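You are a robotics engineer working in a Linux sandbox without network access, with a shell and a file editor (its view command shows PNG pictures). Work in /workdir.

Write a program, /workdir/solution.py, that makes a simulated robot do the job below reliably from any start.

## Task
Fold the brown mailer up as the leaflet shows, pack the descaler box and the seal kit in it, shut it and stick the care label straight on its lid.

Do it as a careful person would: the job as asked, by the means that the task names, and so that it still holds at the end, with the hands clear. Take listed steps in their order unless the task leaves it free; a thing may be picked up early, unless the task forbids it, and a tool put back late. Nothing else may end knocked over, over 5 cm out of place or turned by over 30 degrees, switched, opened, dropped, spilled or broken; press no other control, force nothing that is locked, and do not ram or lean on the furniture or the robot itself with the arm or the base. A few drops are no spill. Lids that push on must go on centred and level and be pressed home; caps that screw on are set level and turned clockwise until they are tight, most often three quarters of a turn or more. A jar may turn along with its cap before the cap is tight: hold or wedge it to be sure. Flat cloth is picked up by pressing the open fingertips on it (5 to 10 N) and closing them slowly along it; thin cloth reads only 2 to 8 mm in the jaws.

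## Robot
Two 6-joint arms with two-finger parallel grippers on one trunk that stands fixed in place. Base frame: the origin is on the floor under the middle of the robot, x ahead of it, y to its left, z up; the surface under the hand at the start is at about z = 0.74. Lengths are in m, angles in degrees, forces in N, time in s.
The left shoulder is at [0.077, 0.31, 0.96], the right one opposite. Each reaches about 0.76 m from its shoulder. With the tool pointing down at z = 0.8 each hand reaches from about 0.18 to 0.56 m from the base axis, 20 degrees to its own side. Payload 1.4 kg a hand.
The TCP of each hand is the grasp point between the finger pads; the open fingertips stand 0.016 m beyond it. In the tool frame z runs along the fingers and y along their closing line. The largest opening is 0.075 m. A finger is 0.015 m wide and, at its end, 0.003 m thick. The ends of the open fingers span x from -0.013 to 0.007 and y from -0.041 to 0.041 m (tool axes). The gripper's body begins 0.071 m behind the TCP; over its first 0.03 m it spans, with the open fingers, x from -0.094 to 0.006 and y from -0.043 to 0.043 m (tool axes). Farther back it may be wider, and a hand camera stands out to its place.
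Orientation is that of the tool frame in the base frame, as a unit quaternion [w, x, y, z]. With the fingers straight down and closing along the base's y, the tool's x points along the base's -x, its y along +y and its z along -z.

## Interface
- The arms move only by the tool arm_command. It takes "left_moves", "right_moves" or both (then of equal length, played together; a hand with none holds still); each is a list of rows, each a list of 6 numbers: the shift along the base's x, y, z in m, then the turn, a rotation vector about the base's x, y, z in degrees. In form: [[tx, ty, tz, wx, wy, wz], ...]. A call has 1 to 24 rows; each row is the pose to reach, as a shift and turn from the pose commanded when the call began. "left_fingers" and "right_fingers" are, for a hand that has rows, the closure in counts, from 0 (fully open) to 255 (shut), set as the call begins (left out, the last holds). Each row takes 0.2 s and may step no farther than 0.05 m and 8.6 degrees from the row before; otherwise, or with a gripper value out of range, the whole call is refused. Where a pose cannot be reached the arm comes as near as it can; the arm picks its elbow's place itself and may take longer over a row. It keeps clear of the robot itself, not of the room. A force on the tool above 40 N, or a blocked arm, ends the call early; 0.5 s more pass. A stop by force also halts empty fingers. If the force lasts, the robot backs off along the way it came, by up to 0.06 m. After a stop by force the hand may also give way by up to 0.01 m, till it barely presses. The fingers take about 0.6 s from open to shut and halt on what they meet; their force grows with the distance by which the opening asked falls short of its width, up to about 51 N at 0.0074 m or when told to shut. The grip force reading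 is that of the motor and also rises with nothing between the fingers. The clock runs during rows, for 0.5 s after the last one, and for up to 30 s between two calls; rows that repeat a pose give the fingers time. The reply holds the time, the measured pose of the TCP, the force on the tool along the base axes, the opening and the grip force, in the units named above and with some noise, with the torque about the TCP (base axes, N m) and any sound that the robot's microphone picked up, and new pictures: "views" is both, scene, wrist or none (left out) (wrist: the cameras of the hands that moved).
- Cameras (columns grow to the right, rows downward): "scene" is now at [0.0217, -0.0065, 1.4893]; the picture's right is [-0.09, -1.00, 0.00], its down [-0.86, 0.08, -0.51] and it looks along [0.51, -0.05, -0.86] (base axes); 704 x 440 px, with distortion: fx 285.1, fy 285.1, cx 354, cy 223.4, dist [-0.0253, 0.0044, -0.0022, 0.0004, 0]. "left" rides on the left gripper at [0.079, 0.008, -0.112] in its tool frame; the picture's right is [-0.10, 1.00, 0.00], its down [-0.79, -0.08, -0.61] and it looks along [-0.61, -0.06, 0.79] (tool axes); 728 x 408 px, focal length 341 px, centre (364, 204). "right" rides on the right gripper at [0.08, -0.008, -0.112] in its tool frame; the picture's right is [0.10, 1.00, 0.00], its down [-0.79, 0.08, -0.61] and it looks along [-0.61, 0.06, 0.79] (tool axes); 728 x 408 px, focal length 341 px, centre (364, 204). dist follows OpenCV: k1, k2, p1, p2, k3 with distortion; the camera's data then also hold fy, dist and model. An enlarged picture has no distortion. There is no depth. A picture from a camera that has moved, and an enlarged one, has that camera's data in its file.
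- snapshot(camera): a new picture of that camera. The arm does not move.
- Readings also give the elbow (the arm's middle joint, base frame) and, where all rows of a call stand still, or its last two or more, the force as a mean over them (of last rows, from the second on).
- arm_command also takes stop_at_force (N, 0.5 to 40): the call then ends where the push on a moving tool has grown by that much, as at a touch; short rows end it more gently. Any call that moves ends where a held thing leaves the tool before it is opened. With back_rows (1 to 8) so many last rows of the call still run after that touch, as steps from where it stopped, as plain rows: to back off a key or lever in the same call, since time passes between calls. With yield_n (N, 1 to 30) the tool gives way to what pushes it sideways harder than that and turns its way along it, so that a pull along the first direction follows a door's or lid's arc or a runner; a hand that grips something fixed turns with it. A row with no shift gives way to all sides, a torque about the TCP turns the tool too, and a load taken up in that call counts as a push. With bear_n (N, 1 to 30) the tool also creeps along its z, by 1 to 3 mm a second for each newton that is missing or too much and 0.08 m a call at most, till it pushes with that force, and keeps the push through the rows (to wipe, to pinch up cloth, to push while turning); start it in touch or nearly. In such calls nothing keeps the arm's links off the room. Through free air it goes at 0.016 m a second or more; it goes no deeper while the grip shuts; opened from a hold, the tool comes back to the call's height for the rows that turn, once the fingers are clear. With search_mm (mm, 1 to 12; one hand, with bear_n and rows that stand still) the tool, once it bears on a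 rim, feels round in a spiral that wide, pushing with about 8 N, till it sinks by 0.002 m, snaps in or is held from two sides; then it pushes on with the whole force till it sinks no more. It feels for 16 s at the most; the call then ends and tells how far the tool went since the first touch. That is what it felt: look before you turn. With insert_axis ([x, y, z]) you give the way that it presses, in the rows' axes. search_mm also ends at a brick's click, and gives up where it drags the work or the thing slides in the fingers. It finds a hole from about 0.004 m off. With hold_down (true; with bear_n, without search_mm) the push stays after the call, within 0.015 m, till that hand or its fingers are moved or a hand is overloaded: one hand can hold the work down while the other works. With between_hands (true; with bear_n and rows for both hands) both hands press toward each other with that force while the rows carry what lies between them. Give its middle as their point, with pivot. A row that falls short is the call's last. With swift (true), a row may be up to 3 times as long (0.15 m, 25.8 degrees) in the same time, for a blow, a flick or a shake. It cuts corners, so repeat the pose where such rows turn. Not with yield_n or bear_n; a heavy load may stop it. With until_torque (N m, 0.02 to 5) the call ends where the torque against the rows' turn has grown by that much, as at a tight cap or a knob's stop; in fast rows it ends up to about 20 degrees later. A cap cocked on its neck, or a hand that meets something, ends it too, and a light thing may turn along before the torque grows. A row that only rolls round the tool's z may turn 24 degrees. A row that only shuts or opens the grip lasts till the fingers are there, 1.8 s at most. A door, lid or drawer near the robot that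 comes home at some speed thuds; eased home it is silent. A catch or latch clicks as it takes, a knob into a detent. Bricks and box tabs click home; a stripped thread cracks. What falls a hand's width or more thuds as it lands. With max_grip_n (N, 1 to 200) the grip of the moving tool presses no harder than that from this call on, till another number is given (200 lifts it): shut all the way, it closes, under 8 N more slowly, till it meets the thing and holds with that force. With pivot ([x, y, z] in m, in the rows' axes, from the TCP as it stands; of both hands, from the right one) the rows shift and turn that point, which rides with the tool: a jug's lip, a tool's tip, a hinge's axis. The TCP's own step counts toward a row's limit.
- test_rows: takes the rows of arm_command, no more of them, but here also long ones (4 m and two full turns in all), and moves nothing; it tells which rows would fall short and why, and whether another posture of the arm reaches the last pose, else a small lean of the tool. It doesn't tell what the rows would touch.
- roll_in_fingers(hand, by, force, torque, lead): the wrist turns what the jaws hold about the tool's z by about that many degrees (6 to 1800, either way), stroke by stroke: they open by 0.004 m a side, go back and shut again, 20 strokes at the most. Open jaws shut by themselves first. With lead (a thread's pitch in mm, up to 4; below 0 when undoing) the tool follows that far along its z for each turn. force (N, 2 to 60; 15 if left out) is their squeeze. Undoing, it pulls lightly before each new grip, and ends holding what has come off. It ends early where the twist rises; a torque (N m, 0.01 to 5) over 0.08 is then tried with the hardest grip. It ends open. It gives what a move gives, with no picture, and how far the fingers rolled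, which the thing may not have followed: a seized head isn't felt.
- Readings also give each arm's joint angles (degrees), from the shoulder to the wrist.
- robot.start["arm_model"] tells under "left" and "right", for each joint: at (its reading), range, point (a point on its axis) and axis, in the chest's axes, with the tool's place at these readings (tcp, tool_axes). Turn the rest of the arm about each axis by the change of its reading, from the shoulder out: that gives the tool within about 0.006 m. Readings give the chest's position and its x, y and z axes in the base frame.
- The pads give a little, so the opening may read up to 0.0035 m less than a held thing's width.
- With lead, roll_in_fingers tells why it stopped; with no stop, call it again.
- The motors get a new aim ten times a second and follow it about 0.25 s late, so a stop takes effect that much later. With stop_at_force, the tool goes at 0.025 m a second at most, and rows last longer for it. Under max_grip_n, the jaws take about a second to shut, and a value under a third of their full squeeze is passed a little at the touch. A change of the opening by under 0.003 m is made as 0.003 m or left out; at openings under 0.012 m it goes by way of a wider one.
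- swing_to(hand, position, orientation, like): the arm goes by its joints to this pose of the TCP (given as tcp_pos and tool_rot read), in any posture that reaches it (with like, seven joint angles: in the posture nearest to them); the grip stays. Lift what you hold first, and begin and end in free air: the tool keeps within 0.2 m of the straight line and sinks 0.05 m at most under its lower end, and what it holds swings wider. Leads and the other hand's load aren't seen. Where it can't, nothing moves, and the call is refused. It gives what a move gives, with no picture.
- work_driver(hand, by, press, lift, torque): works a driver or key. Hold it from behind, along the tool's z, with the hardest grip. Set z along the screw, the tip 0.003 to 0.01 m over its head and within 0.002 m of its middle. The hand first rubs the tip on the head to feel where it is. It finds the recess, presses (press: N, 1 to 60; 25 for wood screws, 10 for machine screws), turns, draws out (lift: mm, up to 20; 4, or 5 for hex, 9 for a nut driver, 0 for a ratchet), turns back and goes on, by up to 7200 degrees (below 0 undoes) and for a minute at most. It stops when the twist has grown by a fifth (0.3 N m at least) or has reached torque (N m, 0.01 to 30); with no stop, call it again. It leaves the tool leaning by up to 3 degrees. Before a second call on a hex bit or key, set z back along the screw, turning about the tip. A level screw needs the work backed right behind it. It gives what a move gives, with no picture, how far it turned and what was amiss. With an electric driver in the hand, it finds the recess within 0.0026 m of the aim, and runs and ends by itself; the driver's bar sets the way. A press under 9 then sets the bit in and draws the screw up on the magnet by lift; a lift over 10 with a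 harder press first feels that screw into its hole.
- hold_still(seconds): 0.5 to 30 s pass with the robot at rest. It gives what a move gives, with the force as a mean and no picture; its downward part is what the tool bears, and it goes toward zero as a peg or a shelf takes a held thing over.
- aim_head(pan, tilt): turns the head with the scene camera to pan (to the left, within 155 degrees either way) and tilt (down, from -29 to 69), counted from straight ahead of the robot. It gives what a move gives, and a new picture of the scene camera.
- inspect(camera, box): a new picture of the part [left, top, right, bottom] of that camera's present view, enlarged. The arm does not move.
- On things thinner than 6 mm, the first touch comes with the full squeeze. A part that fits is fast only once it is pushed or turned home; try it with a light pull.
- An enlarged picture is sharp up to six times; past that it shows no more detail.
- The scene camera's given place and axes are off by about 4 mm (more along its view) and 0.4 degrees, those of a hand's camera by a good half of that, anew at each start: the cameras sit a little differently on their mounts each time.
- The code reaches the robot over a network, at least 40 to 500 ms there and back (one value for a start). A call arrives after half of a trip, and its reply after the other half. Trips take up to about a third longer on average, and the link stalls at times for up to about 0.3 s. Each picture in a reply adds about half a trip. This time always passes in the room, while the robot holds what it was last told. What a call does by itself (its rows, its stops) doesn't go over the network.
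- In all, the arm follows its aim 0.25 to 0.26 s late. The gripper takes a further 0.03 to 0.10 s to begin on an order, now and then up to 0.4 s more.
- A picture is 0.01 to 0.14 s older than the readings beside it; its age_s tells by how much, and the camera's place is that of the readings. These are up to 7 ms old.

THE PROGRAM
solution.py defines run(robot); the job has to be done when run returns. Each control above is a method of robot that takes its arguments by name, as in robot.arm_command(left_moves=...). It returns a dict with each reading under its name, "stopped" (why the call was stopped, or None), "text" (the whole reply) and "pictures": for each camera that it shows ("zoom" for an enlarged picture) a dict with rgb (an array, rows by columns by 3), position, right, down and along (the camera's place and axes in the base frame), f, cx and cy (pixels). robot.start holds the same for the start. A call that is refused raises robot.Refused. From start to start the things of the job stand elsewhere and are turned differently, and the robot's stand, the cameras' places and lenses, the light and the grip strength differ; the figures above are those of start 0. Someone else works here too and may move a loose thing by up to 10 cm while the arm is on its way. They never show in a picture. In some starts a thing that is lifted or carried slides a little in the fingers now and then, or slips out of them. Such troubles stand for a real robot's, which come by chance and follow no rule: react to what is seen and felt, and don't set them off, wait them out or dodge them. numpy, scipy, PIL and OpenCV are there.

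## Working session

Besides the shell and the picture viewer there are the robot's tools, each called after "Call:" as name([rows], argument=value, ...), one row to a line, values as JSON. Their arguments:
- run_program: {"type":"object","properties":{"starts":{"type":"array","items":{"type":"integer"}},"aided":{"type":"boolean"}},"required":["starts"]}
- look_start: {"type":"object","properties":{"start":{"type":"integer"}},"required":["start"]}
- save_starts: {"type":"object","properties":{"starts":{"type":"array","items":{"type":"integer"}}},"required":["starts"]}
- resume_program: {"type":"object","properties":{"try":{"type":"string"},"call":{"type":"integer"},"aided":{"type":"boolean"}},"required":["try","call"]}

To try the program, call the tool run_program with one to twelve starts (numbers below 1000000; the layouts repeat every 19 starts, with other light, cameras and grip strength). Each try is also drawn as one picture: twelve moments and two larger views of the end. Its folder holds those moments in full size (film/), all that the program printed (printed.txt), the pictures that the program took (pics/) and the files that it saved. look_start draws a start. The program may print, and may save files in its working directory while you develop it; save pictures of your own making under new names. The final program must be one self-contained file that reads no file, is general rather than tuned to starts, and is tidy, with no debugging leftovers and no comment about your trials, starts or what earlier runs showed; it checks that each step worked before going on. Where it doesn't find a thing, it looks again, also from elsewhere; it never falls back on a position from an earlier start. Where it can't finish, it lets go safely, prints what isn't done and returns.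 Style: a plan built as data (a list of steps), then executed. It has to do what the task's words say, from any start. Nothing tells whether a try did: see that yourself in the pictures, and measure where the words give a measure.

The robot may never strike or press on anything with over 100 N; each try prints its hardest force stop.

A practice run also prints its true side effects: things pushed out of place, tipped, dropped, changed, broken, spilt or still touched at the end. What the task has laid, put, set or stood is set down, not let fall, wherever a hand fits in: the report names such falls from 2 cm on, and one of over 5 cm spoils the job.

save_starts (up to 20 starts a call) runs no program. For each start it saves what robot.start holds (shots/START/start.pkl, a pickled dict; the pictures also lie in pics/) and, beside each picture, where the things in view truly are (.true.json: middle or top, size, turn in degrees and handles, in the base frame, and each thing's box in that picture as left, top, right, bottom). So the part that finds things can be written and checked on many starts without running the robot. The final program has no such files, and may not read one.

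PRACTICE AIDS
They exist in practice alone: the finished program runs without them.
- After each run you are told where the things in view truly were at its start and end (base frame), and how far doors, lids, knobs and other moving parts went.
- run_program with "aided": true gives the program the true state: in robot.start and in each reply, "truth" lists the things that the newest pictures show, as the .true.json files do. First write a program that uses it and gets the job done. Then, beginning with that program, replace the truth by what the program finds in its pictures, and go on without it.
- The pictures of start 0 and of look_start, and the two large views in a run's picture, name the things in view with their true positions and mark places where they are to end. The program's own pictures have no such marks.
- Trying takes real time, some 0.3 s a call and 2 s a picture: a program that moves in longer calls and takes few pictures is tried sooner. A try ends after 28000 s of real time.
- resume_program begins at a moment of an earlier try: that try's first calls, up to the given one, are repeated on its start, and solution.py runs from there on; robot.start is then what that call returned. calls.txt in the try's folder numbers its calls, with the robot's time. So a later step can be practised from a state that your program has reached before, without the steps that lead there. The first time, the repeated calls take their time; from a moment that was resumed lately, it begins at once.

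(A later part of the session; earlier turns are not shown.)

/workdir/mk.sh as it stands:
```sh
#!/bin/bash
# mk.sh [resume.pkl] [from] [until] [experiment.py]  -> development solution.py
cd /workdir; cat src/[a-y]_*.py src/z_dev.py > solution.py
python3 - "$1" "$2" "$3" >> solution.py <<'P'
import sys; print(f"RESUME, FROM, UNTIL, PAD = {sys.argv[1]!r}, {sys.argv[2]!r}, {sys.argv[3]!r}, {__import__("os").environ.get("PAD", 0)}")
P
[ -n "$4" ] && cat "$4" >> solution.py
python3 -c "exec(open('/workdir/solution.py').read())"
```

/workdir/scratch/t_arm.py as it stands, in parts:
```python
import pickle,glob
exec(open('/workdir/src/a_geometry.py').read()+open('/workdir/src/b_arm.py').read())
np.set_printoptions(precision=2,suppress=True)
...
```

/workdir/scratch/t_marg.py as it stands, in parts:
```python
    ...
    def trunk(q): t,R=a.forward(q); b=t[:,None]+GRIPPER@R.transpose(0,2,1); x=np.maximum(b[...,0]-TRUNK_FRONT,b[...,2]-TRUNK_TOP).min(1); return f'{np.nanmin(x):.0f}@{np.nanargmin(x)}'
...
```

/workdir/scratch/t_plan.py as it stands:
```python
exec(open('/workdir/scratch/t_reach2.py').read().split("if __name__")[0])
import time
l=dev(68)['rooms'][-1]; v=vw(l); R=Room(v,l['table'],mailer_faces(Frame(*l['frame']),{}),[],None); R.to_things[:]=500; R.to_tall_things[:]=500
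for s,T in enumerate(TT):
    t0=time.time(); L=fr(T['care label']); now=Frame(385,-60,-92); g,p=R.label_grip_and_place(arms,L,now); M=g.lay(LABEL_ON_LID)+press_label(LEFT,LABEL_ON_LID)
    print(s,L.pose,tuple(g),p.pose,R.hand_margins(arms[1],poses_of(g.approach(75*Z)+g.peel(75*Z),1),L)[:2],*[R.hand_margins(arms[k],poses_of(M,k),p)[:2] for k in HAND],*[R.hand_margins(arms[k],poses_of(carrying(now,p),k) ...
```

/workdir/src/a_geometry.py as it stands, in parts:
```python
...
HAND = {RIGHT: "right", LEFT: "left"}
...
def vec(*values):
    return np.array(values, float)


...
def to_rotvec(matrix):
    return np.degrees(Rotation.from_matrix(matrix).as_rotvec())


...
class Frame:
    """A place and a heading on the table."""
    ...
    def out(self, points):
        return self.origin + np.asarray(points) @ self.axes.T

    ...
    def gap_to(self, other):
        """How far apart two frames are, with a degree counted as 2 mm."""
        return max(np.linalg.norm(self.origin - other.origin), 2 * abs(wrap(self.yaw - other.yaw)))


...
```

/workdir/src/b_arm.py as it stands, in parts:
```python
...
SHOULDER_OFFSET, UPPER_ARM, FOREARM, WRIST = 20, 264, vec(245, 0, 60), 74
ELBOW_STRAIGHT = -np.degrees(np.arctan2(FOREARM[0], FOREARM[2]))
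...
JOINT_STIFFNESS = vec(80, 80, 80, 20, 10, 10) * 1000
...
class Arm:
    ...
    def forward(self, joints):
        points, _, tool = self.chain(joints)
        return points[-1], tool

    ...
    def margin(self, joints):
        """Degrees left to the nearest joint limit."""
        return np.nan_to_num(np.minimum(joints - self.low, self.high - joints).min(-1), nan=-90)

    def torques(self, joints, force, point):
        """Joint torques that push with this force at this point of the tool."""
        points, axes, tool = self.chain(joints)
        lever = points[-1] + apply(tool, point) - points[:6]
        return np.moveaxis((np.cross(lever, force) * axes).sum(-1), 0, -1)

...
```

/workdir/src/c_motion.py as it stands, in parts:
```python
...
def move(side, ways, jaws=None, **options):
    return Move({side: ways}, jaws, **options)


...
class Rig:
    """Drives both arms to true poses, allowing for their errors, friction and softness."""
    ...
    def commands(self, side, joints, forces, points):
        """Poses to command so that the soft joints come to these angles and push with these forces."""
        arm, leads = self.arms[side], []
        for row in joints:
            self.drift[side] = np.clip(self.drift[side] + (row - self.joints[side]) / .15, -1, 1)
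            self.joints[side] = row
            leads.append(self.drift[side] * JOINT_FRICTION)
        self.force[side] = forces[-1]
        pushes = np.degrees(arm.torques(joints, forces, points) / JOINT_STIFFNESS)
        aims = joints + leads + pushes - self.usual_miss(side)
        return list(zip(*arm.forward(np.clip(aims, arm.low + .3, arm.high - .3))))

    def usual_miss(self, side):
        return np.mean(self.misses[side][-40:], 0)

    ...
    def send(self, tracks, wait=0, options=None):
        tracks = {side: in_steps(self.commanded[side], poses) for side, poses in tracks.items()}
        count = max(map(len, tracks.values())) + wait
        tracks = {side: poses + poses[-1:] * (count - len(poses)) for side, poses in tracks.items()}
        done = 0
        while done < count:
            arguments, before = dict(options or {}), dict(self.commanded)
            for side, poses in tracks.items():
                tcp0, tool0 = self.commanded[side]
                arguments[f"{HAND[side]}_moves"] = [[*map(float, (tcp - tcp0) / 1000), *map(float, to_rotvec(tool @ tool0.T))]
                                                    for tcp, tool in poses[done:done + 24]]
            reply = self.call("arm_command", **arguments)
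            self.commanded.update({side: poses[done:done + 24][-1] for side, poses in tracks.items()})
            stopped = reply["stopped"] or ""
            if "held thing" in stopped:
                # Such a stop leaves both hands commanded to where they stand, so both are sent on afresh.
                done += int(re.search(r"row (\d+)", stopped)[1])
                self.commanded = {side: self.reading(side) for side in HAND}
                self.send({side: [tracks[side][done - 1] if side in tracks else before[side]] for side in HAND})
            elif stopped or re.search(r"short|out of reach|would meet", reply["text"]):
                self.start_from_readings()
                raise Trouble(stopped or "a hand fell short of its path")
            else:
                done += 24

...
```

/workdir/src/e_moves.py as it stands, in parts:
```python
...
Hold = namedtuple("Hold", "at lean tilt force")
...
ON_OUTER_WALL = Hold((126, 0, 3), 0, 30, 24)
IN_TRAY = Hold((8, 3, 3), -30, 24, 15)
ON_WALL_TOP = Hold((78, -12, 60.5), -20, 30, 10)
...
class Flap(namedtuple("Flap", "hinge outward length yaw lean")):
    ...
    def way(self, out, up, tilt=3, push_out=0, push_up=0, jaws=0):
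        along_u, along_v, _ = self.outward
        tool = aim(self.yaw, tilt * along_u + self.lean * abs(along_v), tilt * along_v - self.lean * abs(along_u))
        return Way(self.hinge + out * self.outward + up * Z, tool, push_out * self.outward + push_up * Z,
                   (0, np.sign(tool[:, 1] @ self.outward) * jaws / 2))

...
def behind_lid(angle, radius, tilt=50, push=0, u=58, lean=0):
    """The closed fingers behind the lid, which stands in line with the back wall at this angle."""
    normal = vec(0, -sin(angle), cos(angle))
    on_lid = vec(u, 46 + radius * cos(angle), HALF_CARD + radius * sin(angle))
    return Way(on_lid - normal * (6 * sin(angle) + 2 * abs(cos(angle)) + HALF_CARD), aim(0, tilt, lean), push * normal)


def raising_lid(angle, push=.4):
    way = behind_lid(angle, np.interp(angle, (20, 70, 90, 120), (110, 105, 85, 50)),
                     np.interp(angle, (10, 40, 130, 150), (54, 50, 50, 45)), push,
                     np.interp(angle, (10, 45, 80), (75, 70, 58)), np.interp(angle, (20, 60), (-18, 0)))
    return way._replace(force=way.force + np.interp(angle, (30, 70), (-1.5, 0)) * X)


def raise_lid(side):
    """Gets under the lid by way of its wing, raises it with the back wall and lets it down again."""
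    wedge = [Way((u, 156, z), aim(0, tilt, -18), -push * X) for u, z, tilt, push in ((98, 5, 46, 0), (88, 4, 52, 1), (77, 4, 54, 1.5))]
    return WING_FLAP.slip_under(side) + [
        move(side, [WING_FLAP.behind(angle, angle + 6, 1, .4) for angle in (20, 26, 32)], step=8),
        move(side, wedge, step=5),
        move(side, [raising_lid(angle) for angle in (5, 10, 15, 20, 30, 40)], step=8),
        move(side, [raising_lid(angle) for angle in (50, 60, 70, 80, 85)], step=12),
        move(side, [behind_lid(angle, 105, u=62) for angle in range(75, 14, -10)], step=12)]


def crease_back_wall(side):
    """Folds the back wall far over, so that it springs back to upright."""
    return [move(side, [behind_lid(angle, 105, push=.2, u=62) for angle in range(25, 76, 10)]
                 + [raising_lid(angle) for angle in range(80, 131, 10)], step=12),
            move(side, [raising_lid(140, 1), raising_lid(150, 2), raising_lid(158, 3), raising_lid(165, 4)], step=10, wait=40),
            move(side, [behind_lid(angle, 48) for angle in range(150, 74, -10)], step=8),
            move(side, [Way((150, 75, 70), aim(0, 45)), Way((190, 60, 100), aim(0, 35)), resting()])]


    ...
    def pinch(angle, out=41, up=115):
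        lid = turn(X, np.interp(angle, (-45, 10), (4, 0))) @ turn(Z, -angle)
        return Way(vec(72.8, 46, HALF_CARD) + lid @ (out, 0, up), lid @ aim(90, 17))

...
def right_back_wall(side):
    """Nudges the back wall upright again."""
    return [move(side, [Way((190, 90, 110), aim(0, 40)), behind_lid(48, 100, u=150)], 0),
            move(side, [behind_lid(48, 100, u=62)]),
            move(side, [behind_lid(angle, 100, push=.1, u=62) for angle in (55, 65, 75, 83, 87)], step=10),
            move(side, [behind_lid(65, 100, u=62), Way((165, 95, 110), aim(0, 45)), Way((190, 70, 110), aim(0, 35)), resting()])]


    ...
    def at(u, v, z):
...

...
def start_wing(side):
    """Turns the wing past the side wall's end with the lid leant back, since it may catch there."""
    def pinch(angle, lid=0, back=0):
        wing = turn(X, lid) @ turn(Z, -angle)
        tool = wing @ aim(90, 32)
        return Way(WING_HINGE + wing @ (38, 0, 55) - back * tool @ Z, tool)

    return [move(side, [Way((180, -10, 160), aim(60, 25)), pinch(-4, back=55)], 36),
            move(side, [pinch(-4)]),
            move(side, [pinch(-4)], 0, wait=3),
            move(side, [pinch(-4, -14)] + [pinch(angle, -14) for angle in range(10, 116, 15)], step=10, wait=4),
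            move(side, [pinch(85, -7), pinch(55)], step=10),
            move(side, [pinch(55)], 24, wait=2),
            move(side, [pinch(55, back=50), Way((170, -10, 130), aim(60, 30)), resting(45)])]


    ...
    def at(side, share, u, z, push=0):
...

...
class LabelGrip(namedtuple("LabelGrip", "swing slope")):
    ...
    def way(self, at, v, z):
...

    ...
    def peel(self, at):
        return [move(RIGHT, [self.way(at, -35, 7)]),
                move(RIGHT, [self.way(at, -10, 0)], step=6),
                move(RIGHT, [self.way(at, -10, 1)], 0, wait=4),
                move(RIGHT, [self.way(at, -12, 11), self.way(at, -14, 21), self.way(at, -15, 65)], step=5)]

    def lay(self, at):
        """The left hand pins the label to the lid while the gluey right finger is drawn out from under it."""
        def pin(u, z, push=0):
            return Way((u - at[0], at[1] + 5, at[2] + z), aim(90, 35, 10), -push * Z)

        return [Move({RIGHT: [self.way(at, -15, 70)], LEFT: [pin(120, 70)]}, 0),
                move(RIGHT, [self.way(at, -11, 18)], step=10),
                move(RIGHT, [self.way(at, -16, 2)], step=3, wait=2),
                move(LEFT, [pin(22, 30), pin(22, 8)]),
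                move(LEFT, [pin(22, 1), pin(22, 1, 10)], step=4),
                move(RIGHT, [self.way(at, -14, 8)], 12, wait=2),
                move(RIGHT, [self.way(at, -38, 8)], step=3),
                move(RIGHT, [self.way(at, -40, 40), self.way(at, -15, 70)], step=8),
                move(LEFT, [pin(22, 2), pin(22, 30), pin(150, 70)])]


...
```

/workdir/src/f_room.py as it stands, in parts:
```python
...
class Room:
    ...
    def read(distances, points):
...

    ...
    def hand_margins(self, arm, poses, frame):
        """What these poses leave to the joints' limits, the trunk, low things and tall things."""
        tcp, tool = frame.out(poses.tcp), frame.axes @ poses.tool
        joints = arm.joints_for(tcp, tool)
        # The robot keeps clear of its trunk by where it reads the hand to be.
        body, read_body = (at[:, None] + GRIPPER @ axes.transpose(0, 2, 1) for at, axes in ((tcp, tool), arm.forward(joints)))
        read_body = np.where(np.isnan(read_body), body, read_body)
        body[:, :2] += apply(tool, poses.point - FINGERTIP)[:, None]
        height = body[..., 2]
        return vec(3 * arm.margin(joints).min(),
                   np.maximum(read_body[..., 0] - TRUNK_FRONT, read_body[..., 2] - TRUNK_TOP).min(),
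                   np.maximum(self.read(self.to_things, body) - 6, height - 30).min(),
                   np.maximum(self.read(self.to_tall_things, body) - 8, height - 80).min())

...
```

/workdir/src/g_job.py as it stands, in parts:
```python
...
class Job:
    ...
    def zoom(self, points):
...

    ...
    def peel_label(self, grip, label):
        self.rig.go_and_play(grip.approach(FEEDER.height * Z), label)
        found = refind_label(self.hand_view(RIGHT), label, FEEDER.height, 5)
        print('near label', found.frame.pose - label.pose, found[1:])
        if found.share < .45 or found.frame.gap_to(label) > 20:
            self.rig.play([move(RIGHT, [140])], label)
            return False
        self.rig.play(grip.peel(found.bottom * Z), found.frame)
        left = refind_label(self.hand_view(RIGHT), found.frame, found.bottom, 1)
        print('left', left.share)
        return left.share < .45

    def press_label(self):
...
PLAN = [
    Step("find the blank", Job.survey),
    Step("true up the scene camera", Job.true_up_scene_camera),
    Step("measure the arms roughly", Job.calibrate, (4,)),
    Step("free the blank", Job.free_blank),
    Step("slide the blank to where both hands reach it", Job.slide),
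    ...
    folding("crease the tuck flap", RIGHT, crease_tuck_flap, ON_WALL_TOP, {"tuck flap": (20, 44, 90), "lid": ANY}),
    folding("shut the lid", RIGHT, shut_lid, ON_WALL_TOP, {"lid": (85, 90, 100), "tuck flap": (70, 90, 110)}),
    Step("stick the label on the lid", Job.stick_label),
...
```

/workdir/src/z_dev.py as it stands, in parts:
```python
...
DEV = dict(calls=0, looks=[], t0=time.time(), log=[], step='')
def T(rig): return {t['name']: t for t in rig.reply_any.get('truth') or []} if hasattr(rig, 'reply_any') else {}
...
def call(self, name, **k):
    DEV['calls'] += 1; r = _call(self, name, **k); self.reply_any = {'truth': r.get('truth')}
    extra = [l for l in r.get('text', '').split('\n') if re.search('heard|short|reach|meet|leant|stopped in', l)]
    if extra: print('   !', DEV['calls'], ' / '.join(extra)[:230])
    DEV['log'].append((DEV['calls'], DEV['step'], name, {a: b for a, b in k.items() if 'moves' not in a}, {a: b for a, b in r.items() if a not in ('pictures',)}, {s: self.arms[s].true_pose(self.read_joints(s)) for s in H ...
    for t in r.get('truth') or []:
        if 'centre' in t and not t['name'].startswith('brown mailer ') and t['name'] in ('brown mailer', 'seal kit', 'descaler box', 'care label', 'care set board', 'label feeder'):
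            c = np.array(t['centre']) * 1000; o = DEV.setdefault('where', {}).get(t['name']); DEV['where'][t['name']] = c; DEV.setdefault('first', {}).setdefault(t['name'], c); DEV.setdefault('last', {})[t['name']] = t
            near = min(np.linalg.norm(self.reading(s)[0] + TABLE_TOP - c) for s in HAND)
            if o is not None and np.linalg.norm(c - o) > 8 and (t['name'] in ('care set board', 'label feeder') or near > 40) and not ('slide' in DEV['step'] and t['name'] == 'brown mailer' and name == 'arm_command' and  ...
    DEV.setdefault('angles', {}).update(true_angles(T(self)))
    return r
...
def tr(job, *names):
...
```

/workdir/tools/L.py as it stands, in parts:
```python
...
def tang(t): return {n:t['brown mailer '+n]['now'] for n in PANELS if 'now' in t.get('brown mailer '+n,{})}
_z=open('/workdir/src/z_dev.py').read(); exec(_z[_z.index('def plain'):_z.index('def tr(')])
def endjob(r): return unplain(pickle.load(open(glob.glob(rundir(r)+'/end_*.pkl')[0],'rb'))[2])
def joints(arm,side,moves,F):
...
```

```bash
cd /workdir; python3 - <<'E'
def sub(p,*pairs):
    s=open(p).read()
    for a,b in pairs:
        assert s.count(a)==1,(p,a,s.count(a)); s=s.replace(a,b)
    open(p,'w').write(s)
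open('/workdir/tools/sub.py','w').write('''def sub(p,*pairs):
    p='/workdir/src/'+p; s=open(p).read()
    for a,b in pairs:
        assert s.count(a)==1,(p,a,s.count(a)); s=s.replace(a,b)
    open(p,'w').write(s)
''')
sub('src/b_arm.py',('''        """Degrees left to the nearest joint limit."""
        return np.nan_to_num(np.minimum(joints - self.low, self.high - joints).min(-1), nan=-90)
''','''        """Roughly how far the hand can go on before a joint is at its limit or the arm is stretched out."""
        to_limit = 3 * np.minimum(joints - self.low, self.high - joints).min(-1)
        to_stretch = (UPPER_ARM + np.linalg.norm(FOREARM)) / 8 * np.radians(joints[..., 2] - ELBOW_STRAIGHT) ** 2
        return np.nan_to_num(np.minimum(to_limit, to_stretch), nan=-270)
'''))
sub('src/f_room.py',("vec(3 * arm.margin(joints).min(),","vec(arm.margin(joints).min(),"))
sub('src/c_motion.py',('''        self.force[side] = forces[-1]
        pushes = np.degrees(arm.torques(joints, forces, points) / JOINT_STIFFNESS)
        aims = joints + leads + pushes - self.usual_miss(side)
        return list(zip(*arm.forward(np.clip(aims, arm.low + .3, arm.high - .3))))
''','''        aims = joints + leads - self.usual_miss(side)
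        pushes = np.degrees(arm.torques(joints, forces, points) / JOINT_STIFFNESS)

        def poses(share):
            return list(zip(*arm.forward(np.clip(aims + share * pushes, arm.low + .3, arm.high - .3))))

        # A hard push aims far beyond the hand, and has to be eased where it would aim into the robot's trunk.
        hardest, share = np.linalg.norm(forces, axis=1).argmax(), 1
        while share * np.linalg.norm(forces[hardest]) > 8 and self.falls_short(side, poses(1.05 * share)[hardest]):
            share *= .88
        self.force[side] = share * forces[-1]
        return poses(share)

    def rows(self, side, poses):
        tcp0, tool0 = self.commanded[side]
        return {f"{HAND[side]}_moves": [[*map(float, (tcp - tcp0) / 1000), *map(float, to_rotvec(tool @ tool0.T))] for tcp, tool in poses]}

    def falls_short(self, side, pose):
        return "would fall short" in self.call("test_rows", **self.rows(side, [pose]))["text"]
'''),('''                tcp0, tool0 = self.commanded[side]
                arguments[f"{HAND[side]}_moves"] = [[*map(float, (tcp - tcp0) / 1000), *map(float, to_rotvec(tool @ tool0.T))]
                                                    for tcp, tool in poses[done:done + 24]]
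''','''                arguments.update(self.rows(side, poses[done:done + 24]))
'''))
sub('src/e_moves.py',("IN_TRAY = Hold((8, 3, 3)","IN_TRAY = Hold((8, -3, 3)"),("(55, 65, 75, 83, 87)","(55, 65, 75, 84, 89)"),
('''[pinch(-4, -14)] + [pinch(angle, -14) for angle in range(10, 116, 15)], step=10, wait=4),
            move(side, [pinch(85, -7), pinch(55)], step=10),''','''[pinch(angle, np.interp(angle, (0, 25, 60), (-13, -14, -4))) for angle in np.linspace(4, 115, 9)], step=10, wait=4),
            move(side, [pinch(85, -2), pinch(55)], step=10),'''),
("self.way(at, -10, 0)], step=6","self.way(at, -8, -1)], step=6"),("[self.way(at, -10, 1)], 0","[self.way(at, -8, 0)], 0"),("self.way(at, -12, 11), self.way(at, -14, 21)","self.way(at, -10, 11), self.way(at, -12, 21)"))
sub('src/g_job.py',('"tuck flap": (70, 90, 110)','"tuck flap": (72, 90, 200)'))
sub('src/z_dev.py',("extra = [l for l in","extra = name != 'test_rows' and [l for l in"),("    if extra: print","    if name == 'test_rows' and 'would fall short' in r['text']: print(' (eased)', end='')\n    if extra: print"),("self.reply_any = {'truth': r.get('truth')}","self.reply_any = {'truth': r.get('truth')} if name != 'test_rows' else getattr(self, 'reply_any', {})"))
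E
cat > scratch/t_marg2.py <<'E'
exec(open('/workdir/scratch/t_reach2.py').read().split("if __name__")[0])
for pose in((385,-70,-90),(405,-70,-90),(385,30,-90)):
  F=Frame(*pose); o=[]
  for s in PLAN:
    if s.action is Job.fold:
        side,script,hold,_=s.arguments; q=joints(arms[side],side,script(side),F); m=arms[side].margin(q)
        if m.min()<50: o.append(f'{script.__name__}{HAND[side][0]} {m.min():.0f}@{m.argmin()}')
  print(pose,*o,sep=' | ')
E
python3 scratch/t_marg2.py; python3 scratch/t_plan.py | cut -c1-100 | sed -n '1,3p;5p;12p;19p'
```

```text
(385, -70, -90) | pry_wingr 46@0 | raise_lidr 22@27 | crease_back_wallr 27@0 | straighten_wingr 18@12 | right_back_walll 46@2 | fold_wingr 44@0 | crease_tuck_flapr 36@13 | shut_lidr 36@2
(405, -70, -90) | pry_wingr 27@0 | raise_lidr 2@27 | crease_back_wallr 7@0 | straighten_wingr 16@12 | fold_back_earr 32@0 | fold_back_earl 44@0 | right_back_walll 26@2 | start_wingl 40@4 | fold_wingr 45@0 | crease_tuck_flapr 30@1 | shut_lidr 25@2
(385, 30, -90) | pry_wingr 9@44 | raise_lidr 23@27 | crease_back_wallr 28@0 | right_back_walll 43@1 | crease_tuck_flapr 22@2 | shut_lidr 12@2
0 [ 295. -404.  -91.] (45, 46) [386. -60. -92.] [58.5 10.6] [37.4 56.2] [55.7 67.4] [128.6  68.6] [1
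1 [ 431. -333.  -98.] (15, 35) [398. -44. -82.] [36.7 80.9] [36.6 42.6] [59.9 67.7] [128.6  68.6] [1
2 [ 321. -427.  -99.] (30, 46) [390. -64. -88.] [109.3  23.8] [39.5 63.8] [50.5 67.6] [128.6  68.6] 
4 [ 494. -383. -126.] (15, 35) [398. -44. -82.] [ 45.  146.4] [36.6 42.6] [59.9 67.7] [128.6  68.6] 
11 [ 308. -315.  -71.] (45, 35) [402. -44. -80.] [54.3 25.1] [56.5 46.3] [57.2 70.2] [128.6  68.6] [
18 [ 313. -463.  -55.] (15, 35) [398. -44. -82.] [30.  24.9] [36.6 42.6] [59.9 67.7] [128.6  68.6] [
```

```bash
cd /workdir; python3 - <<'E'
exec(open('tools/sub.py').read())
sub('e_moves.py',('''def raising_lid(angle, push=.4):''','''def bearing_lid(angle, push=0):
    return behind_lid(angle, 105, push=push, u=62, lean=np.interp(angle, (15, 55), (-10, 0)))


def raising_lid(angle, push=.4):'''),("[behind_lid(angle, 105, u=62) for angle in range(75, 14, -10)]","[bearing_lid(angle) for angle in range(75, 14, -10)]"),("[behind_lid(angle, 105, push=.2, u=62) for angle in range(25, 76, 10)]","[bearing_lid(angle, .2) for angle in range(25, 76, 10)]"))
E
python3 scratch/t_marg2.py | head -2; PAD=0 ./mk.sh 084_start1/s29_358.pkl
```

```text
(385, -70, -90) | pry_wingr 46@0 | straighten_wingr 18@12 | right_back_walll 46@2 | fold_wingr 44@0 | crease_tuck_flapr 36@13 | shut_lidr 36@2
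(405, -70, -90) | pry_wingr 27@0 | raise_lidr 36@23 | crease_back_wallr 36@3 | straighten_wingr 16@12 | fold_back_earr 32@0 | fold_back_earl 44@0 | right_back_walll 26@2 | start_wingl 40@4 | fold_wingr 45@0 | crease_tuck_flapr 30@1 | shut_lidr 25@2
```

Call:
resume_program(try="084_start1", call=357, aided=true)

```text
start 1: the program ran to its end; ended at 1048 s after 52 calls; force stops 0; side effects: cs label is still touched; picture: runs/086_start1/film.png
truly, at the start (base frame, m): brown mailer middle [0.408, -0.038, 0.741], turned -104.0 degrees; descaler box middle [0.562, 0.267, 0.757], turned 16.0 degrees; brown mailer inside top [0.412, -0.039, 0.742], turned -104.0 degrees; seal kit middle [0.535, 0.347, 0.757], turned 21.0 degrees; care label middle [0.431, -0.333, 0.815], turned -98.0 degrees; brown mailer right front ear middle [0.314, -0.116, 0.741], turned to -0.0 degrees (shut 90.0, open 0.0); brown mailer right outer wall middle [0.382, -0.145, 0.741], turned to -0.0 degrees (shut 90.0, open 0.0); brown mailer front wall middle [0.336, -0.021, 0.741], turned to 0.0 degrees (shut 90.0, open 0.0); brown mailer right wall top middle [0.375, -0.176, 0.741], turned to -0.0 degrees (shut 90.0, open 0.0); brown mailer right inner wall middle [0.368, -0.205, 0.741], turned to -0.0 degrees (shut 90.0, open 0.0); brown mailer right back ear middle [0.456, -0.151, 0.741], turned to 0.0 degrees (shut 90.0, open 0.0); brown mailer back wall middle [0.481, -0.056, 0.741], turned to -0.0 degrees (shut 90.0, open 0.0); brown mailer left front ear middle [0.36, 0.074, 0.741], turned to -0.0 degrees (shut 90.0, open 0.0); brown mailer left outer wall middle [0.434, 0.069, 0.741], turned to -0.0 degrees (shut 90.0, open 0.0); brown mailer right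 lid wing middle [0.531, -0.165, 0.741], turned to 0.0 degrees (shut 90.0, open 0.0); brown mailer left back ear middle [0.503, 0.04, 0.741], turned to 0.0 degrees (shut 90.0, open 0.0)
truly, at the end (base frame, m): brown mailer middle [0.417, -0.004, 0.741], turned -73.0 degrees; care label middle [0.274, -0.479, 0.919], turned 0.0 degrees; label feeder middle [0.491, -0.342, 0.777], turned -98.0 degrees; trim ring middle [0.581, 0.47, 0.758], turned -90.0 degrees; trim ring middle [0.581, 0.54, 0.758], turned -90.0 degrees; care set board middle [0.548, 0.307, 0.744], turned 19.0 degrees; panel dial rack middle [0.621, 0.505, 0.749], turned -90.0 degrees; panel dial middle [0.629, 0.47, 0.756], turned -90.0 degrees; panel dial middle [0.629, 0.54, 0.756], turned -90.0 degrees; brown mailer left wall top middle [0.394, 0.071, 0.799], turned to 95.3 degrees (shut 90.0, open 0.0); display bezel middle [0.669, 0.505, 0.753], turned -90.0 degrees; brown mailer left outer wall middle [0.393, 0.074, 0.77], turned to 89.6 degrees (shut 90.0, open 0.0); brown mailer left front ear middle [0.369, 0.063, 0.768], turned to 90.0 degrees (shut 90.0, open 0.0); brown mailer right front ear middle [0.415, -0.087, 0.768], turned to 90.0 degrees (shut 90.0, open 0.0); brown mailer left inner wall middle [0.395, 0.069, 0.77], turned to 84.0 degrees (shut 90.0, open 0.0)
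truly, parts that move: brown mailer right front ear turns from 90 (shut) to 0 (open) degrees: -0 at the start, -0 to 90 on the way, 90 at the end; brown mailer right outer wall turns from 90 (shut) to 0 (open) degrees: -0 at the start, -0 to 90.4 on the way, 89.6 at the end; brown mailer front wall turns from 90 (shut) to 0 (open) degrees: 0 at the start, 0 to 89.4 on the way, 89.4 at the end; brown mailer right wall top turns from 90 (shut) to 0 (open) degrees: -0 at the start, -0 to 88.3 on the way, 88.2 at the end; brown mailer right inner wall turns from 90 (shut) to 0 (open) degrees: -0 at the start, -0 to 91.1 on the way, 91.1 at the end; brown mailer right back ear turns from 90 (shut) to 0 (open) degrees: 0 at the start, 0 to 0 on the way, 0 at the end; brown mailer back wall turns from 90 (shut) to 0 (open) degrees: -0 at the start, -0 to 91 on the way, 91 at the end; brown mailer left front ear turns from 90 (shut) to 0 (open) degrees: -0 at the start, -0 to 90.3 on the way, 90 at the end

[30] stick the label on the lid  #360 [381.7  26.6 -97.4] e[ 0.7  3.6 -0.4] s0.98 
label [ 430.6 -327.   -98.5] LabelGrip(swing=15, slope=35) [418.7  14.6 -77.4]
  #374 [413.3  16.8 -78.4] e[ 0.3  5.8 -0.4] s0.99 
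near label [-1.1 -2.4  0.3] (np.float64(78.14665459281703), 0.8902439024390244)
left 0.5853658536585366
label [ 301.9 -542.7  -11.7] LabelGrip(swing=-15, slope=46) [430.3   0.8 -66.4]
  #410 [417.4   1.1 -73.2] e[ 0.4  5.1 -0.2] s0.97 llw=91/98
MOVED
  #368 brown mailer [ 32. -11.   0.] near 96 in stick the label on the lid
  #402 brown mailer [-2.  9.  0.] near 99 in stick the label on the lid
  #404 brown mailer [  8. -24.   1.] near 94 in stick the label on the lid


 TROUBLE in [30] stick the label on the lid: the right hand cannot reach that far calls 410 real 87 sim 1047.6 clicks 2 box [417.  -4. -73.] care [ 412. -276.  179.] y73 t120 lwt=95 liw=84 rlw=98 llw=98
```

```bash
cd /workdir; ls runs/086_start1/pics | grep right.png; python3 - <<'E'
import cv2,numpy as np,glob
f=sorted(glob.glob('runs/086_start1/pics/*_right.png'))[-2:]
cv2.imwrite('scratch/m.png',np.hstack([cv2.imread(n) for n in f]))
E
```

```text
433_right.png
438_right.png
```

View /workdir/scratch/m.png

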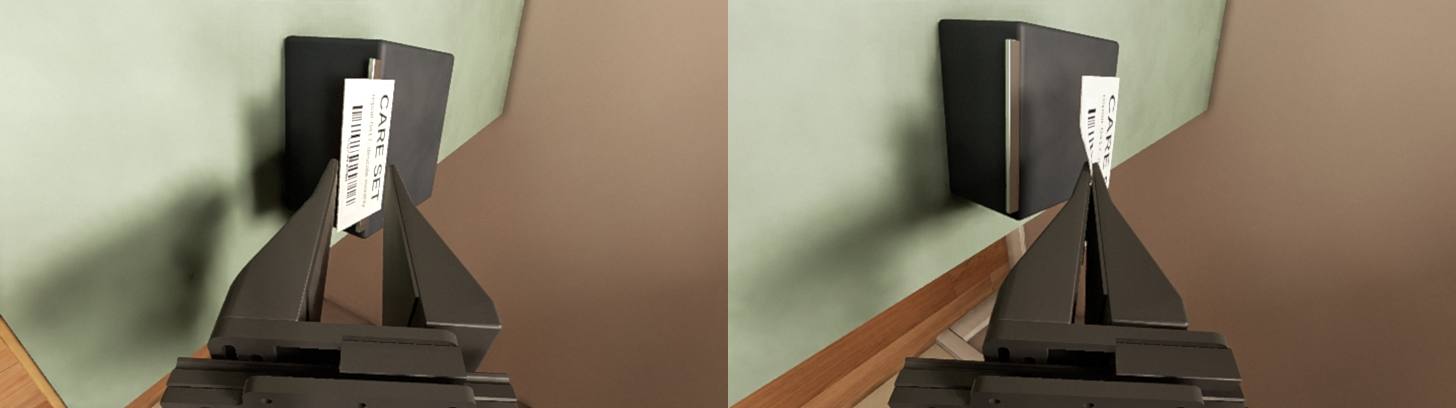

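```bash
cd /workdir; python3 - <<'E'
exec(open('tools/sub.py').read())
sub('g_job.py',("        return left.share < .45\n","        return left.share < .5 or left.frame.gap_to(found.frame) > 10\n"))
sub('e_moves.py',("self.way(at, -11, 18)","self.way(at, -4, 18)"),("self.way(at, -16, 2)","self.way(at, -9, 2)"),("self.way(at, -14, 8)","self.way(at, -7, 8)"),("self.way(at, -38, 8)","self.way(at, -33, 8)"),("self.way(at, -40, 40)","self.way(at, -36, 40)"),("at[1] + 5, at[2] + z","at[1] + 9, at[2] + z"))
E
cat > exp/n6.py <<'E'
_play=Rig.play
def play(self,moves,frame):
    for m in moves:
        _play(self,[m],frame)
        if 'label' in DEV['step'] and 'care label' in T(self) and T(self)['care label']['centre'][1]>-.2 and frame is DEV['job'].frame: print('   ',DEV['calls'],[HAND[s][0] for s in m.ways],tr(DEV['job'],'care label'),T(self).get('brown mailer lid',{}).get('now'))
Rig.play=play
E
PAD=0 ./mk.sh 084_start1/s29_358.pkl "" "" exp/n6.py
```

```text
(no output)
```

Call:
resume_program(try="084_start1", call=357, aided=true)

```text
start 1: the program ran to its end; ended at 1059 s after 51 calls; force stops 0; side effects: none; picture: runs/087_start1/film.png
truly, at the start (base frame, m): brown mailer middle [0.408, -0.038, 0.741], turned -104.0 degrees; descaler box middle [0.562, 0.267, 0.757], turned 16.0 degrees; brown mailer inside top [0.412, -0.039, 0.742], turned -104.0 degrees; seal kit middle [0.535, 0.347, 0.757], turned 21.0 degrees; care label middle [0.431, -0.333, 0.815], turned -98.0 degrees; brown mailer right front ear middle [0.314, -0.116, 0.741], turned to -0.0 degrees (shut 90.0, open 0.0); brown mailer right outer wall middle [0.382, -0.145, 0.741], turned to -0.0 degrees (shut 90.0, open 0.0); brown mailer front wall middle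 [0.336, -0.021, 0.741], turned to 0.0 degrees (shut 90.0, open 0.0); brown mailer right wall top middle [0.375, -0.176, 0.741], turned to -0.0 degrees (shut 90.0, open 0.0); brown mailer right inner wall middle [0.368, -0.205, 0.741], turned to -0.0 degrees (shut 90.0, open 0.0); brown mailer right back ear middle [0.456, -0.151, 0.741], turned to 0.0 degrees (shut 90.0, open 0.0); brown mailer back wall middle [0.481, -0.056, 0.741], turned to -0.0 degrees (shut 90.0, open 0.0); brown mailer left front ear middle [0.36, 0.074, 0.741], turned to -0.0 degrees (shut 90.0, open 0.0); brown mailer left outer wall middle [0.434, 0.069, 0.741], turned to -0.0 degrees (shut 90.0, open 0.0); brown mailer right lid wing middle [0.531, -0.165, 0.741], turned to 0.0 degrees (shut 90.0, open 0.0); brown mailer left back ear middle [0.503, 0.04, 0.741], turned to 0.0 degrees (shut 90.0, open 0.0)
truly, at the end (base frame, m): brown mailer middle [0.413, 0.011, 0.741], turned -78.0 degrees; care label middle [0.417, -0.01, 0.798], turned -78.0 degrees; label feeder middle [0.491, -0.342, 0.777], turned -98.0 degrees; trim ring middle [0.581, 0.47, 0.758], turned -90.0 degrees; trim ring middle [0.581, 0.54, 0.758], turned -90.0 degrees; care set board middle [0.548, 0.307, 0.744], turned 19.0 degrees; panel dial rack middle [0.621, 0.505, 0.749], turned -90.0 degrees; panel dial middle [0.629, 0.47, 0.756], turned -90.0 degrees; panel dial middle [0.629, 0.54, 0.756], turned -90.0 degrees; brown mailer left wall top middle [0.397, 0.088, 0.799], turned to 95.3 degrees (shut 90.0, open 0.0); brown mailer left outer wall middle [0.397, 0.091, 0.77], turned to 89.6 degrees (shut 90.0, open 0.0); brown mailer left front ear middle [0.371, 0.083, 0.768], turned to 89.9 degrees (shut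 90.0, open 0.0); brown mailer left inner wall middle [0.398, 0.085, 0.77], turned to 84.0 degrees (shut 90.0, open 0.0); brown mailer left lid wing middle [0.4, 0.079, 0.776], turned to 97.9 degrees (shut 90.0, open 0.0); display bezel middle [0.669, 0.505, 0.753], turned -90.0 degrees
truly, parts that move: brown mailer right front ear turns from 90 (shut) to 0 (open) degrees: -0 at the start, -0 to 90 on the way, 89.9 at the end; brown mailer right outer wall turns from 90 (shut) to 0 (open) degrees: -0 at the start, -0 to 90.4 on the way, 89.6 at the end; brown mailer front wall turns from 90 (shut) to 0 (open) degrees: 0 at the start, 0 to 89.4 on the way, 89.3 at the end; brown mailer right wall top turns from 90 (shut) to 0 (open) degrees: -0 at the start, -0 to 88.3 on the way, 88.2 at the end; brown mailer right inner wall turns from 90 (shut) to 0 (open) degrees: -0 at the start, -0 to 91.1 on the way, 91.1 at the end; brown mailer right back ear turns from 90 (shut) to 0 (open) degrees: 0 at the start, 0 to 0 on the way, 0 at the end; brown mailer back wall turns from 90 (shut) to 0 (open) degrees: -0 at the start, -0 to 91.2 on the way, 91.1 at the end; brown mailer left front ear turns from 90 (shut) to 0 (open) degrees: -0 at the start, -0 to 90.3 on the way, 89.9 at the end

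[30] stick the label on the lid  #360 [381.7  26.6 -97.4] e[ 0.7  3.6 -0.4] s0.98 
label [ 430.6 -327.   -98.5] LabelGrip(swing=15, slope=35) [418.7  14.6 -77.4]
  #374 [413.3  16.9 -78.3] e[ 0.3  5.9 -0.3] s0.99 
near label [-1.1 -2.1  0.3] (np.float64(78.03492195982506), 0.9024390243902439)
left 0.6049382716049383
    386 ['r', 'l'] care [ 25.  -7. 131.] y0 t4 91.5
    387 ['r'] care [25.  4. 80.] y-1 t4 91.5
    388 ['r'] care [26. -2. 64.] y0 t2 91.5
    389 ['l'] care [26. -2. 64.] y0 t2 91.5
    391 ['l'] care [26. -2. 64.] y0 t5 91.5
    392 ['r'] care [26. -2. 64.] y0 t5 91.5
    393 ['r'] care [27. -2. 60.] y0 t5 91.5
    394 ['r'] care [27. -2. 60.] y0 t5 91.5
    395 ['l'] care [27. -2. 58.] y0 t3 91.5

[31] press the label on  #398 [413.3  16.8 -78.4] e[ 0.3  5.8 -0.4] s0.73 
on lid [22.  -1.8 60. ] -0.17293460867051635 0.6829268292682927
    400 ['l'] care [27. -2. 58.] y0 t3 91.5
    404 ['l'] care [27. -2. 58.] y0 t3 91.5
    405 ['l'] care [27. -2. 58.] y0 t3 91.5
  #406 [413.2  16.8 -78.4] e[ 0.2  5.8 -0.4] s0.73 
on lid [22.  -1.8 60. ] -0.17964547077582438 0.6829268292682927

[32] take the hands awayMOVED
  #368 brown mailer [ 33. -10.   0.] near 96 in stick the label on the lid


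 DONE calls 409 real 65 sim 1059.2 clicks 2 box [413.  11. -78.] care [21. -0. 58.] y0 t3 lwt=95 liw=84 rlw=98 llw=98
```

```bash
cd /workdir
ls runs/087_start1/film; python3 - <<'E'
import cv2,glob
f=sorted(glob.glob('/workdir/runs/087_start1/pics/*zoom.png'))[-1]; im=cv2.imread(f); print(im.shape); cv2.imwrite('/workdir/scratch/m.png',im)
E
```

```text
00_922s.png
01_922s.png
02_976s.png
03_976s.png
04_976s.png
05_976s.png
06_1029s.png
07_1029s.png
08_1029s.png
09_1029s.png
10_1059s.png
11_1059s.png
(442, 704, 3)
```

View /workdir/scratch/m.png

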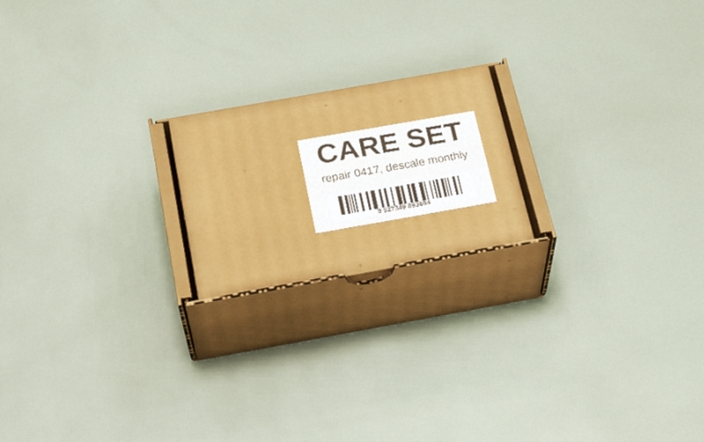

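```bash
cd /workdir; PAD=1900 ./mk.sh
```

```text
(no output)
```

Call:
run_program(starts=[0,4,6,7,8,10], aided=true)

```text
start 0: the program ran to its end; ended at 629 s after 231 calls; force stops 0; side effects: cs box right dust is still touched; cs box left side is still touched; cs box flap is still touched; picture: runs/088_start0/film.png
truly, at the start (base frame, m): brown mailer middle [0.326, -0.061, 0.741], turned -56.0 degrees; descaler box middle [0.409, 0.203, 0.757], turned -75.0 degrees; brown mailer inside top [0.329, -0.058, 0.742], turned -56.0 degrees; seal kit middle [0.489, 0.228, 0.757], turned -70.0 degrees; care label middle [0.295, -0.404, 0.815], turned -91.0 degrees; brown mailer front wall middle [0.264, -0.102, 0.741], turned to 0.0 degrees (shut 90.0, open 0.0); brown mailer right front ear middle [0.32, -0.183, 0.741], turned to -0.0 degrees (shut 90.0, open 0.0); brown mailer right outer wall middle [0.387, -0.152, 0.741], turned to -0.0 degrees (shut 90.0, open 0.0); brown mailer right wall top middle [0.405, -0.178, 0.741], turned to -0.0 degrees (shut 90.0, open 0.0); brown mailer right inner wall middle [0.422, -0.203, 0.741], turned to -0.0 degrees (shut 90.0, open 0.0); brown mailer right back ear middle [0.441, -0.101, 0.741], turned to 0.0 degrees (shut 90.0, open 0.0); brown mailer back wall middle [0.388, -0.019, 0.741], turned to -0.0 degrees (shut 90.0, open 0.0); brown mailer left front ear middle [0.21, -0.02, 0.741], turned to -0.0 degrees (shut 90.0, open 0.0); brown mailer left outer wall middle [0.264, 0.03, 0.741], turned to -0.0 degrees (shut 90.0, open 0.0); brown mailer left back ear middle [0.331, 0.062, 0.741], turned to 0.0 degrees (shut 90.0, open 0.0); brown mailer left wall top middle [0.247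, 0.056, 0.741], turned to -0.0 degrees (shut 90.0, open 0.0)
truly, at the end (base frame, m): brown mailer middle [0.363, -0.061, 0.741], turned -82.0 degrees; descaler box middle [0.411, 0.204, 0.757], turned -75.0 degrees; brown mailer inside top [0.367, -0.06, 0.742], turned -82.0 degrees; seal kit middle [0.491, 0.229, 0.757], turned -70.0 degrees; care label middle [0.295, -0.404, 0.815], turned -91.0 degrees; brown mailer left wall top middle [0.344, 0.079, 0.741], turned to 6.7 degrees (shut 90.0, open 0.0); brown mailer left outer wall middle [0.348, 0.048, 0.741], turned to -0.0 degrees (shut 90.0, open 0.0); brown mailer right lid wing middle [0.414, -0.146, 0.845], turned to 27.4 degrees (shut 90.0, open 0.0); brown mailer left inner wall middle [0.34, 0.109, 0.746], turned to 2.8 degrees (shut 90.0, open 0.0); brown mailer left back ear middle [0.4, 0.043, 0.768], turned to -12.7 degrees (shut 90.0, open 0.0); brown mailer left front ear middle [0.279, 0.026, 0.752], turned to 1.4 degrees (shut 90.0, open 0.0); brown mailer right back ear middle [0.428, -0.151, 0.768], turned to -12.7 degrees (shut 90.0, open 0.0); brown mailer left lid wing middle [0.398, 0.039, 0.844], turned to 0.0 degrees (shut 90.0, open 0.0); brown mailer lid middle [0.411, -0.054, 0.844], turned to 1.1 degrees (shut 90.0, open 0.0); brown mailer tuck flap middle [0.413, -0.054, 0.915], turned to -4.6 degrees (shut 90.0, open 0.0); brown mailer right outer wall middle [0.379, -0.17, 0.741], turned to 0.0 degrees (shut 90.0, open 0.0)
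truly, parts that move: brown mailer front wall turns from 90 (shut) to 0 (open) degrees: 0 at the start, 0 to 47.7 on the way, 21.9 at the end; brown mailer right front ear turns from 90 (shut) to 0 (open) degrees: -0 at the start, -0 to -0 on the way, 0 at the end; brown mailer right outer wall turns from 90 (shut) to 0 (open) degrees: -0 at the start, -0 to 0.6 on the way, 0 at the end; brown mailer right wall top turns from 90 (shut) to 0 (open) degrees: -0 at the start, -0 to 16.6 on the way, 3.8 at the end; brown mailer right inner wall turns from 90 (shut) to 0 (open) degrees: -0 at the start, -0 to 30.8 on the way, 12.2 at the end; brown mailer right back ear turns from 90 (shut) to 0 (open) degrees: 0 at the start, -27.9 to 0.1 on the way, -12.7 at the end; brown mailer back wall turns from 90 (shut) to 0 (open) degrees: -0 at the start, -0 to 153.2 on the way, 91.3 at the end; brown mailer left front ear turns from 90 (shut) to 0 (open) degrees: -0 at the start, -0 to 1.4 on the way, 1.4 at the end
 #217 [364.3 -54.9 -82.2] e[-0.7  7.1 -0.2] s0.84 bw=35/36 rlw=17/35

[12] fold up the back wall  #222 [363.2 -53.8 -82.3] e[ 0.2  7.2 -0.3] s0.96 rlw=17/33
  #228 [363.6 -53.7 -82.1] e[ 0.6  7.3 -0.1] s0.93 bw=91/91 lid=3/1 rbe=-9/-13 rlw=28/27 lbe=-10/-13

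[13] straighten the right lid wingMOVED

============================================================================================================================================================================================================================================================================================================================================================================================================================================================================================================================================================================================================================================================================================================================================================================================================================================================================================================================================================================================================================================================================================================================================================================================================================================================================================================================================================================================================================================================================================================================================================================================================================================================================================================================================================================================================================================================================================================================================================================
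 TROUBLE in [13] straighten the right lid wing: the right hand cannot reach that far calls 231 real 335 sim 628.7 clicks 0 box [363. -61. -82.] seal [-269.  167.   17.] y12 t0 desc [-256.   84.   17.] y7 t0 care [ 330. -115.   75.] y-9 t0 rwt=4 riw=12 fw=22 rbe=-13 lbe=-13 lwt=7 rlw=27 liw=3 tf=-5

start 4: the program ran to its end; ended at 779 s after 302 calls; force stops 0; side effects: cs box is still touched; cs box right front ear is still touched; picture: runs/088_start4/film.png
truly, at the start (base frame, m): brown mailer middle [0.384, -0.026, 0.741], turned -110.0 degrees; descaler box middle [0.403, 0.204, 0.759], turned -22.0 degrees; brown mailer inside top [0.387, -0.027, 0.742], turned -110.0 degrees; seal kit middle [0.431, 0.283, 0.758], turned -17.0 degrees; care label middle [0.494, -0.383, 0.815], turned -126.0 degrees; brown mailer left front ear middle [0.348, 0.091, 0.741], turned to 0.0 degrees (shut 90.0, open 0.0); care set board middle [0.417, 0.243, 0.745], turned -20.0 degrees; brown mailer left inner wall middle [0.441, 0.136, 0.741], turned to -0.0 degrees (shut 90.0, open 0.0); brown mailer left wall top middle [0.431, 0.107, 0.741], turned to -0.1 degrees (shut 90.0, open 0.0); brown mailer left outer wall middle [0.421, 0.078, 0.741], turned to 0.0 degrees (shut 90.0, open 0.0); brown mailer right front ear middle [0.282, -0.094, 0.741], turned to -0.0 degrees (shut 90.0, open 0.0); brown mailer right outer wall middle [0.346, -0.129, 0.741], turned to -0.0 degrees (shut 90.0, open 0.0); brown mailer right wall top middle [0.336, -0.159, 0.741], turned to 0.0 degrees (shut 90.0, open 0.0); brown mailer right inner wall middle [0.326, -0.188, 0.741], turned to 0.0 degrees (shut 90.0, open 0.0); brown mailer front wall middle [0.313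, -0.001, 0.741], turned to 0.1 degrees (shut 90.0, open 0.0); brown mailer left back ear middle [0.486, 0.042, 0.741], turned to 0.0 degrees (shut 90.0, open 0.0)
truly, at the end (base frame, m): brown mailer middle [0.395, -0.061, 0.741], turned -91.0 degrees; descaler box middle [0.41, 0.225, 0.757], turned -23.0 degrees; brown mailer inside top [0.399, -0.061, 0.742], turned -91.0 degrees; seal kit middle [0.44, 0.304, 0.757], turned -18.0 degrees; care label middle [0.494, -0.383, 0.815], turned -126.0 degrees; brown mailer front wall middle [0.35, -0.06, 0.77], turned to 91.4 degrees (shut 90.0, open 0.0); brown mailer back wall middle [0.443, -0.063, 0.77], turned to 85.8 degrees (shut 90.0, open 0.0); brown mailer right front ear middle [0.367, -0.137, 0.768], turned to 97.5 degrees (shut 90.0, open 0.0); brown mailer right back ear middle [0.421, -0.138, 0.77], turned to 97.7 degrees (shut 90.0, open 0.0); brown mailer right outer wall middle [0.392, -0.171, 0.741], turned to 0.4 degrees (shut 90.0, open 0.0); brown mailer left front ear middle [0.371, 0.018, 0.768], turned to 89.3 degrees (shut 90.0, open 0.0); brown mailer left back ear middle [0.425, 0.016, 0.77], turned to 89.4 degrees (shut 90.0, open 0.0); brown mailer lid middle [0.448, -0.063, 0.844], turned to 0.5 degrees (shut 90.0, open 0.0); brown mailer left wall top middle [0.398, 0.055, 0.789], turned to 44.4 degrees (shut 90.0, open 0.0); brown mailer left inner wall middle [0.397, 0.028, 0.799], turned to 67.1 degrees (shut 90.0, open 0.0); brown mailer left outer wall middle [0.398, 0.038, 0.764], turned to 51.3 degrees (shut 90.0, open 0.0)
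truly, parts that move: brown mailer left front ear turns from 90 (shut) to 0 (open) degrees: 0 at the start, -29.5 to 167.9 on the way, 89.3 at the end; brown mailer left inner wall turns from 90 (shut) to 0 (open) degrees: -0 at the start, -0.1 to 114.8 on the way, 67.1 at the end; brown mailer left wall top turns from 90 (shut) to 0 (open) degrees: -0.1 at the start, -0.1 to 77 on the way, 44.4 at the end; brown mailer left outer wall turns from 90 (shut) to 0 (open) degrees: 0 at the start, -1 to 90.6 on the way, 51.3 at the end; brown mailer right front ear turns from 90 (shut) to 0 (open) degrees: -0 at the start, -29.4 to 170.8 on the way, 97.5 at the end; brown mailer right outer wall turns from 90 (shut) to 0 (open) degrees: -0 at the start, -0.3 to 0.5 on the way, 0.4 at the end; brown mailer right wall top turns from 90 (shut) to 0 (open) degrees: 0 at the start, 0 to 15.7 on the way, 2 at the end; brown mailer right inner wall turns from 90 (shut) to 0 (open) degrees: 0 at the start, 0 to 29.9 on the way, 9 at the end
-92.1] e[ 4.9 -2.2 -0.1] s0.94 bw=87/87 lid=0/0

[20] roll the left side wall  #275 [401.  -65.  -92.6] e[ 5.  -3.  -0.6] s0.67 
MOVED
  #40 descaler box [ 8. 21. -1.] near 47 in free the blank
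  #40 seal kit [ 9. 21.  0.] near 131 in free the blank
  #40 care set board [ 8. 22.  0.] near 90 in free the blank

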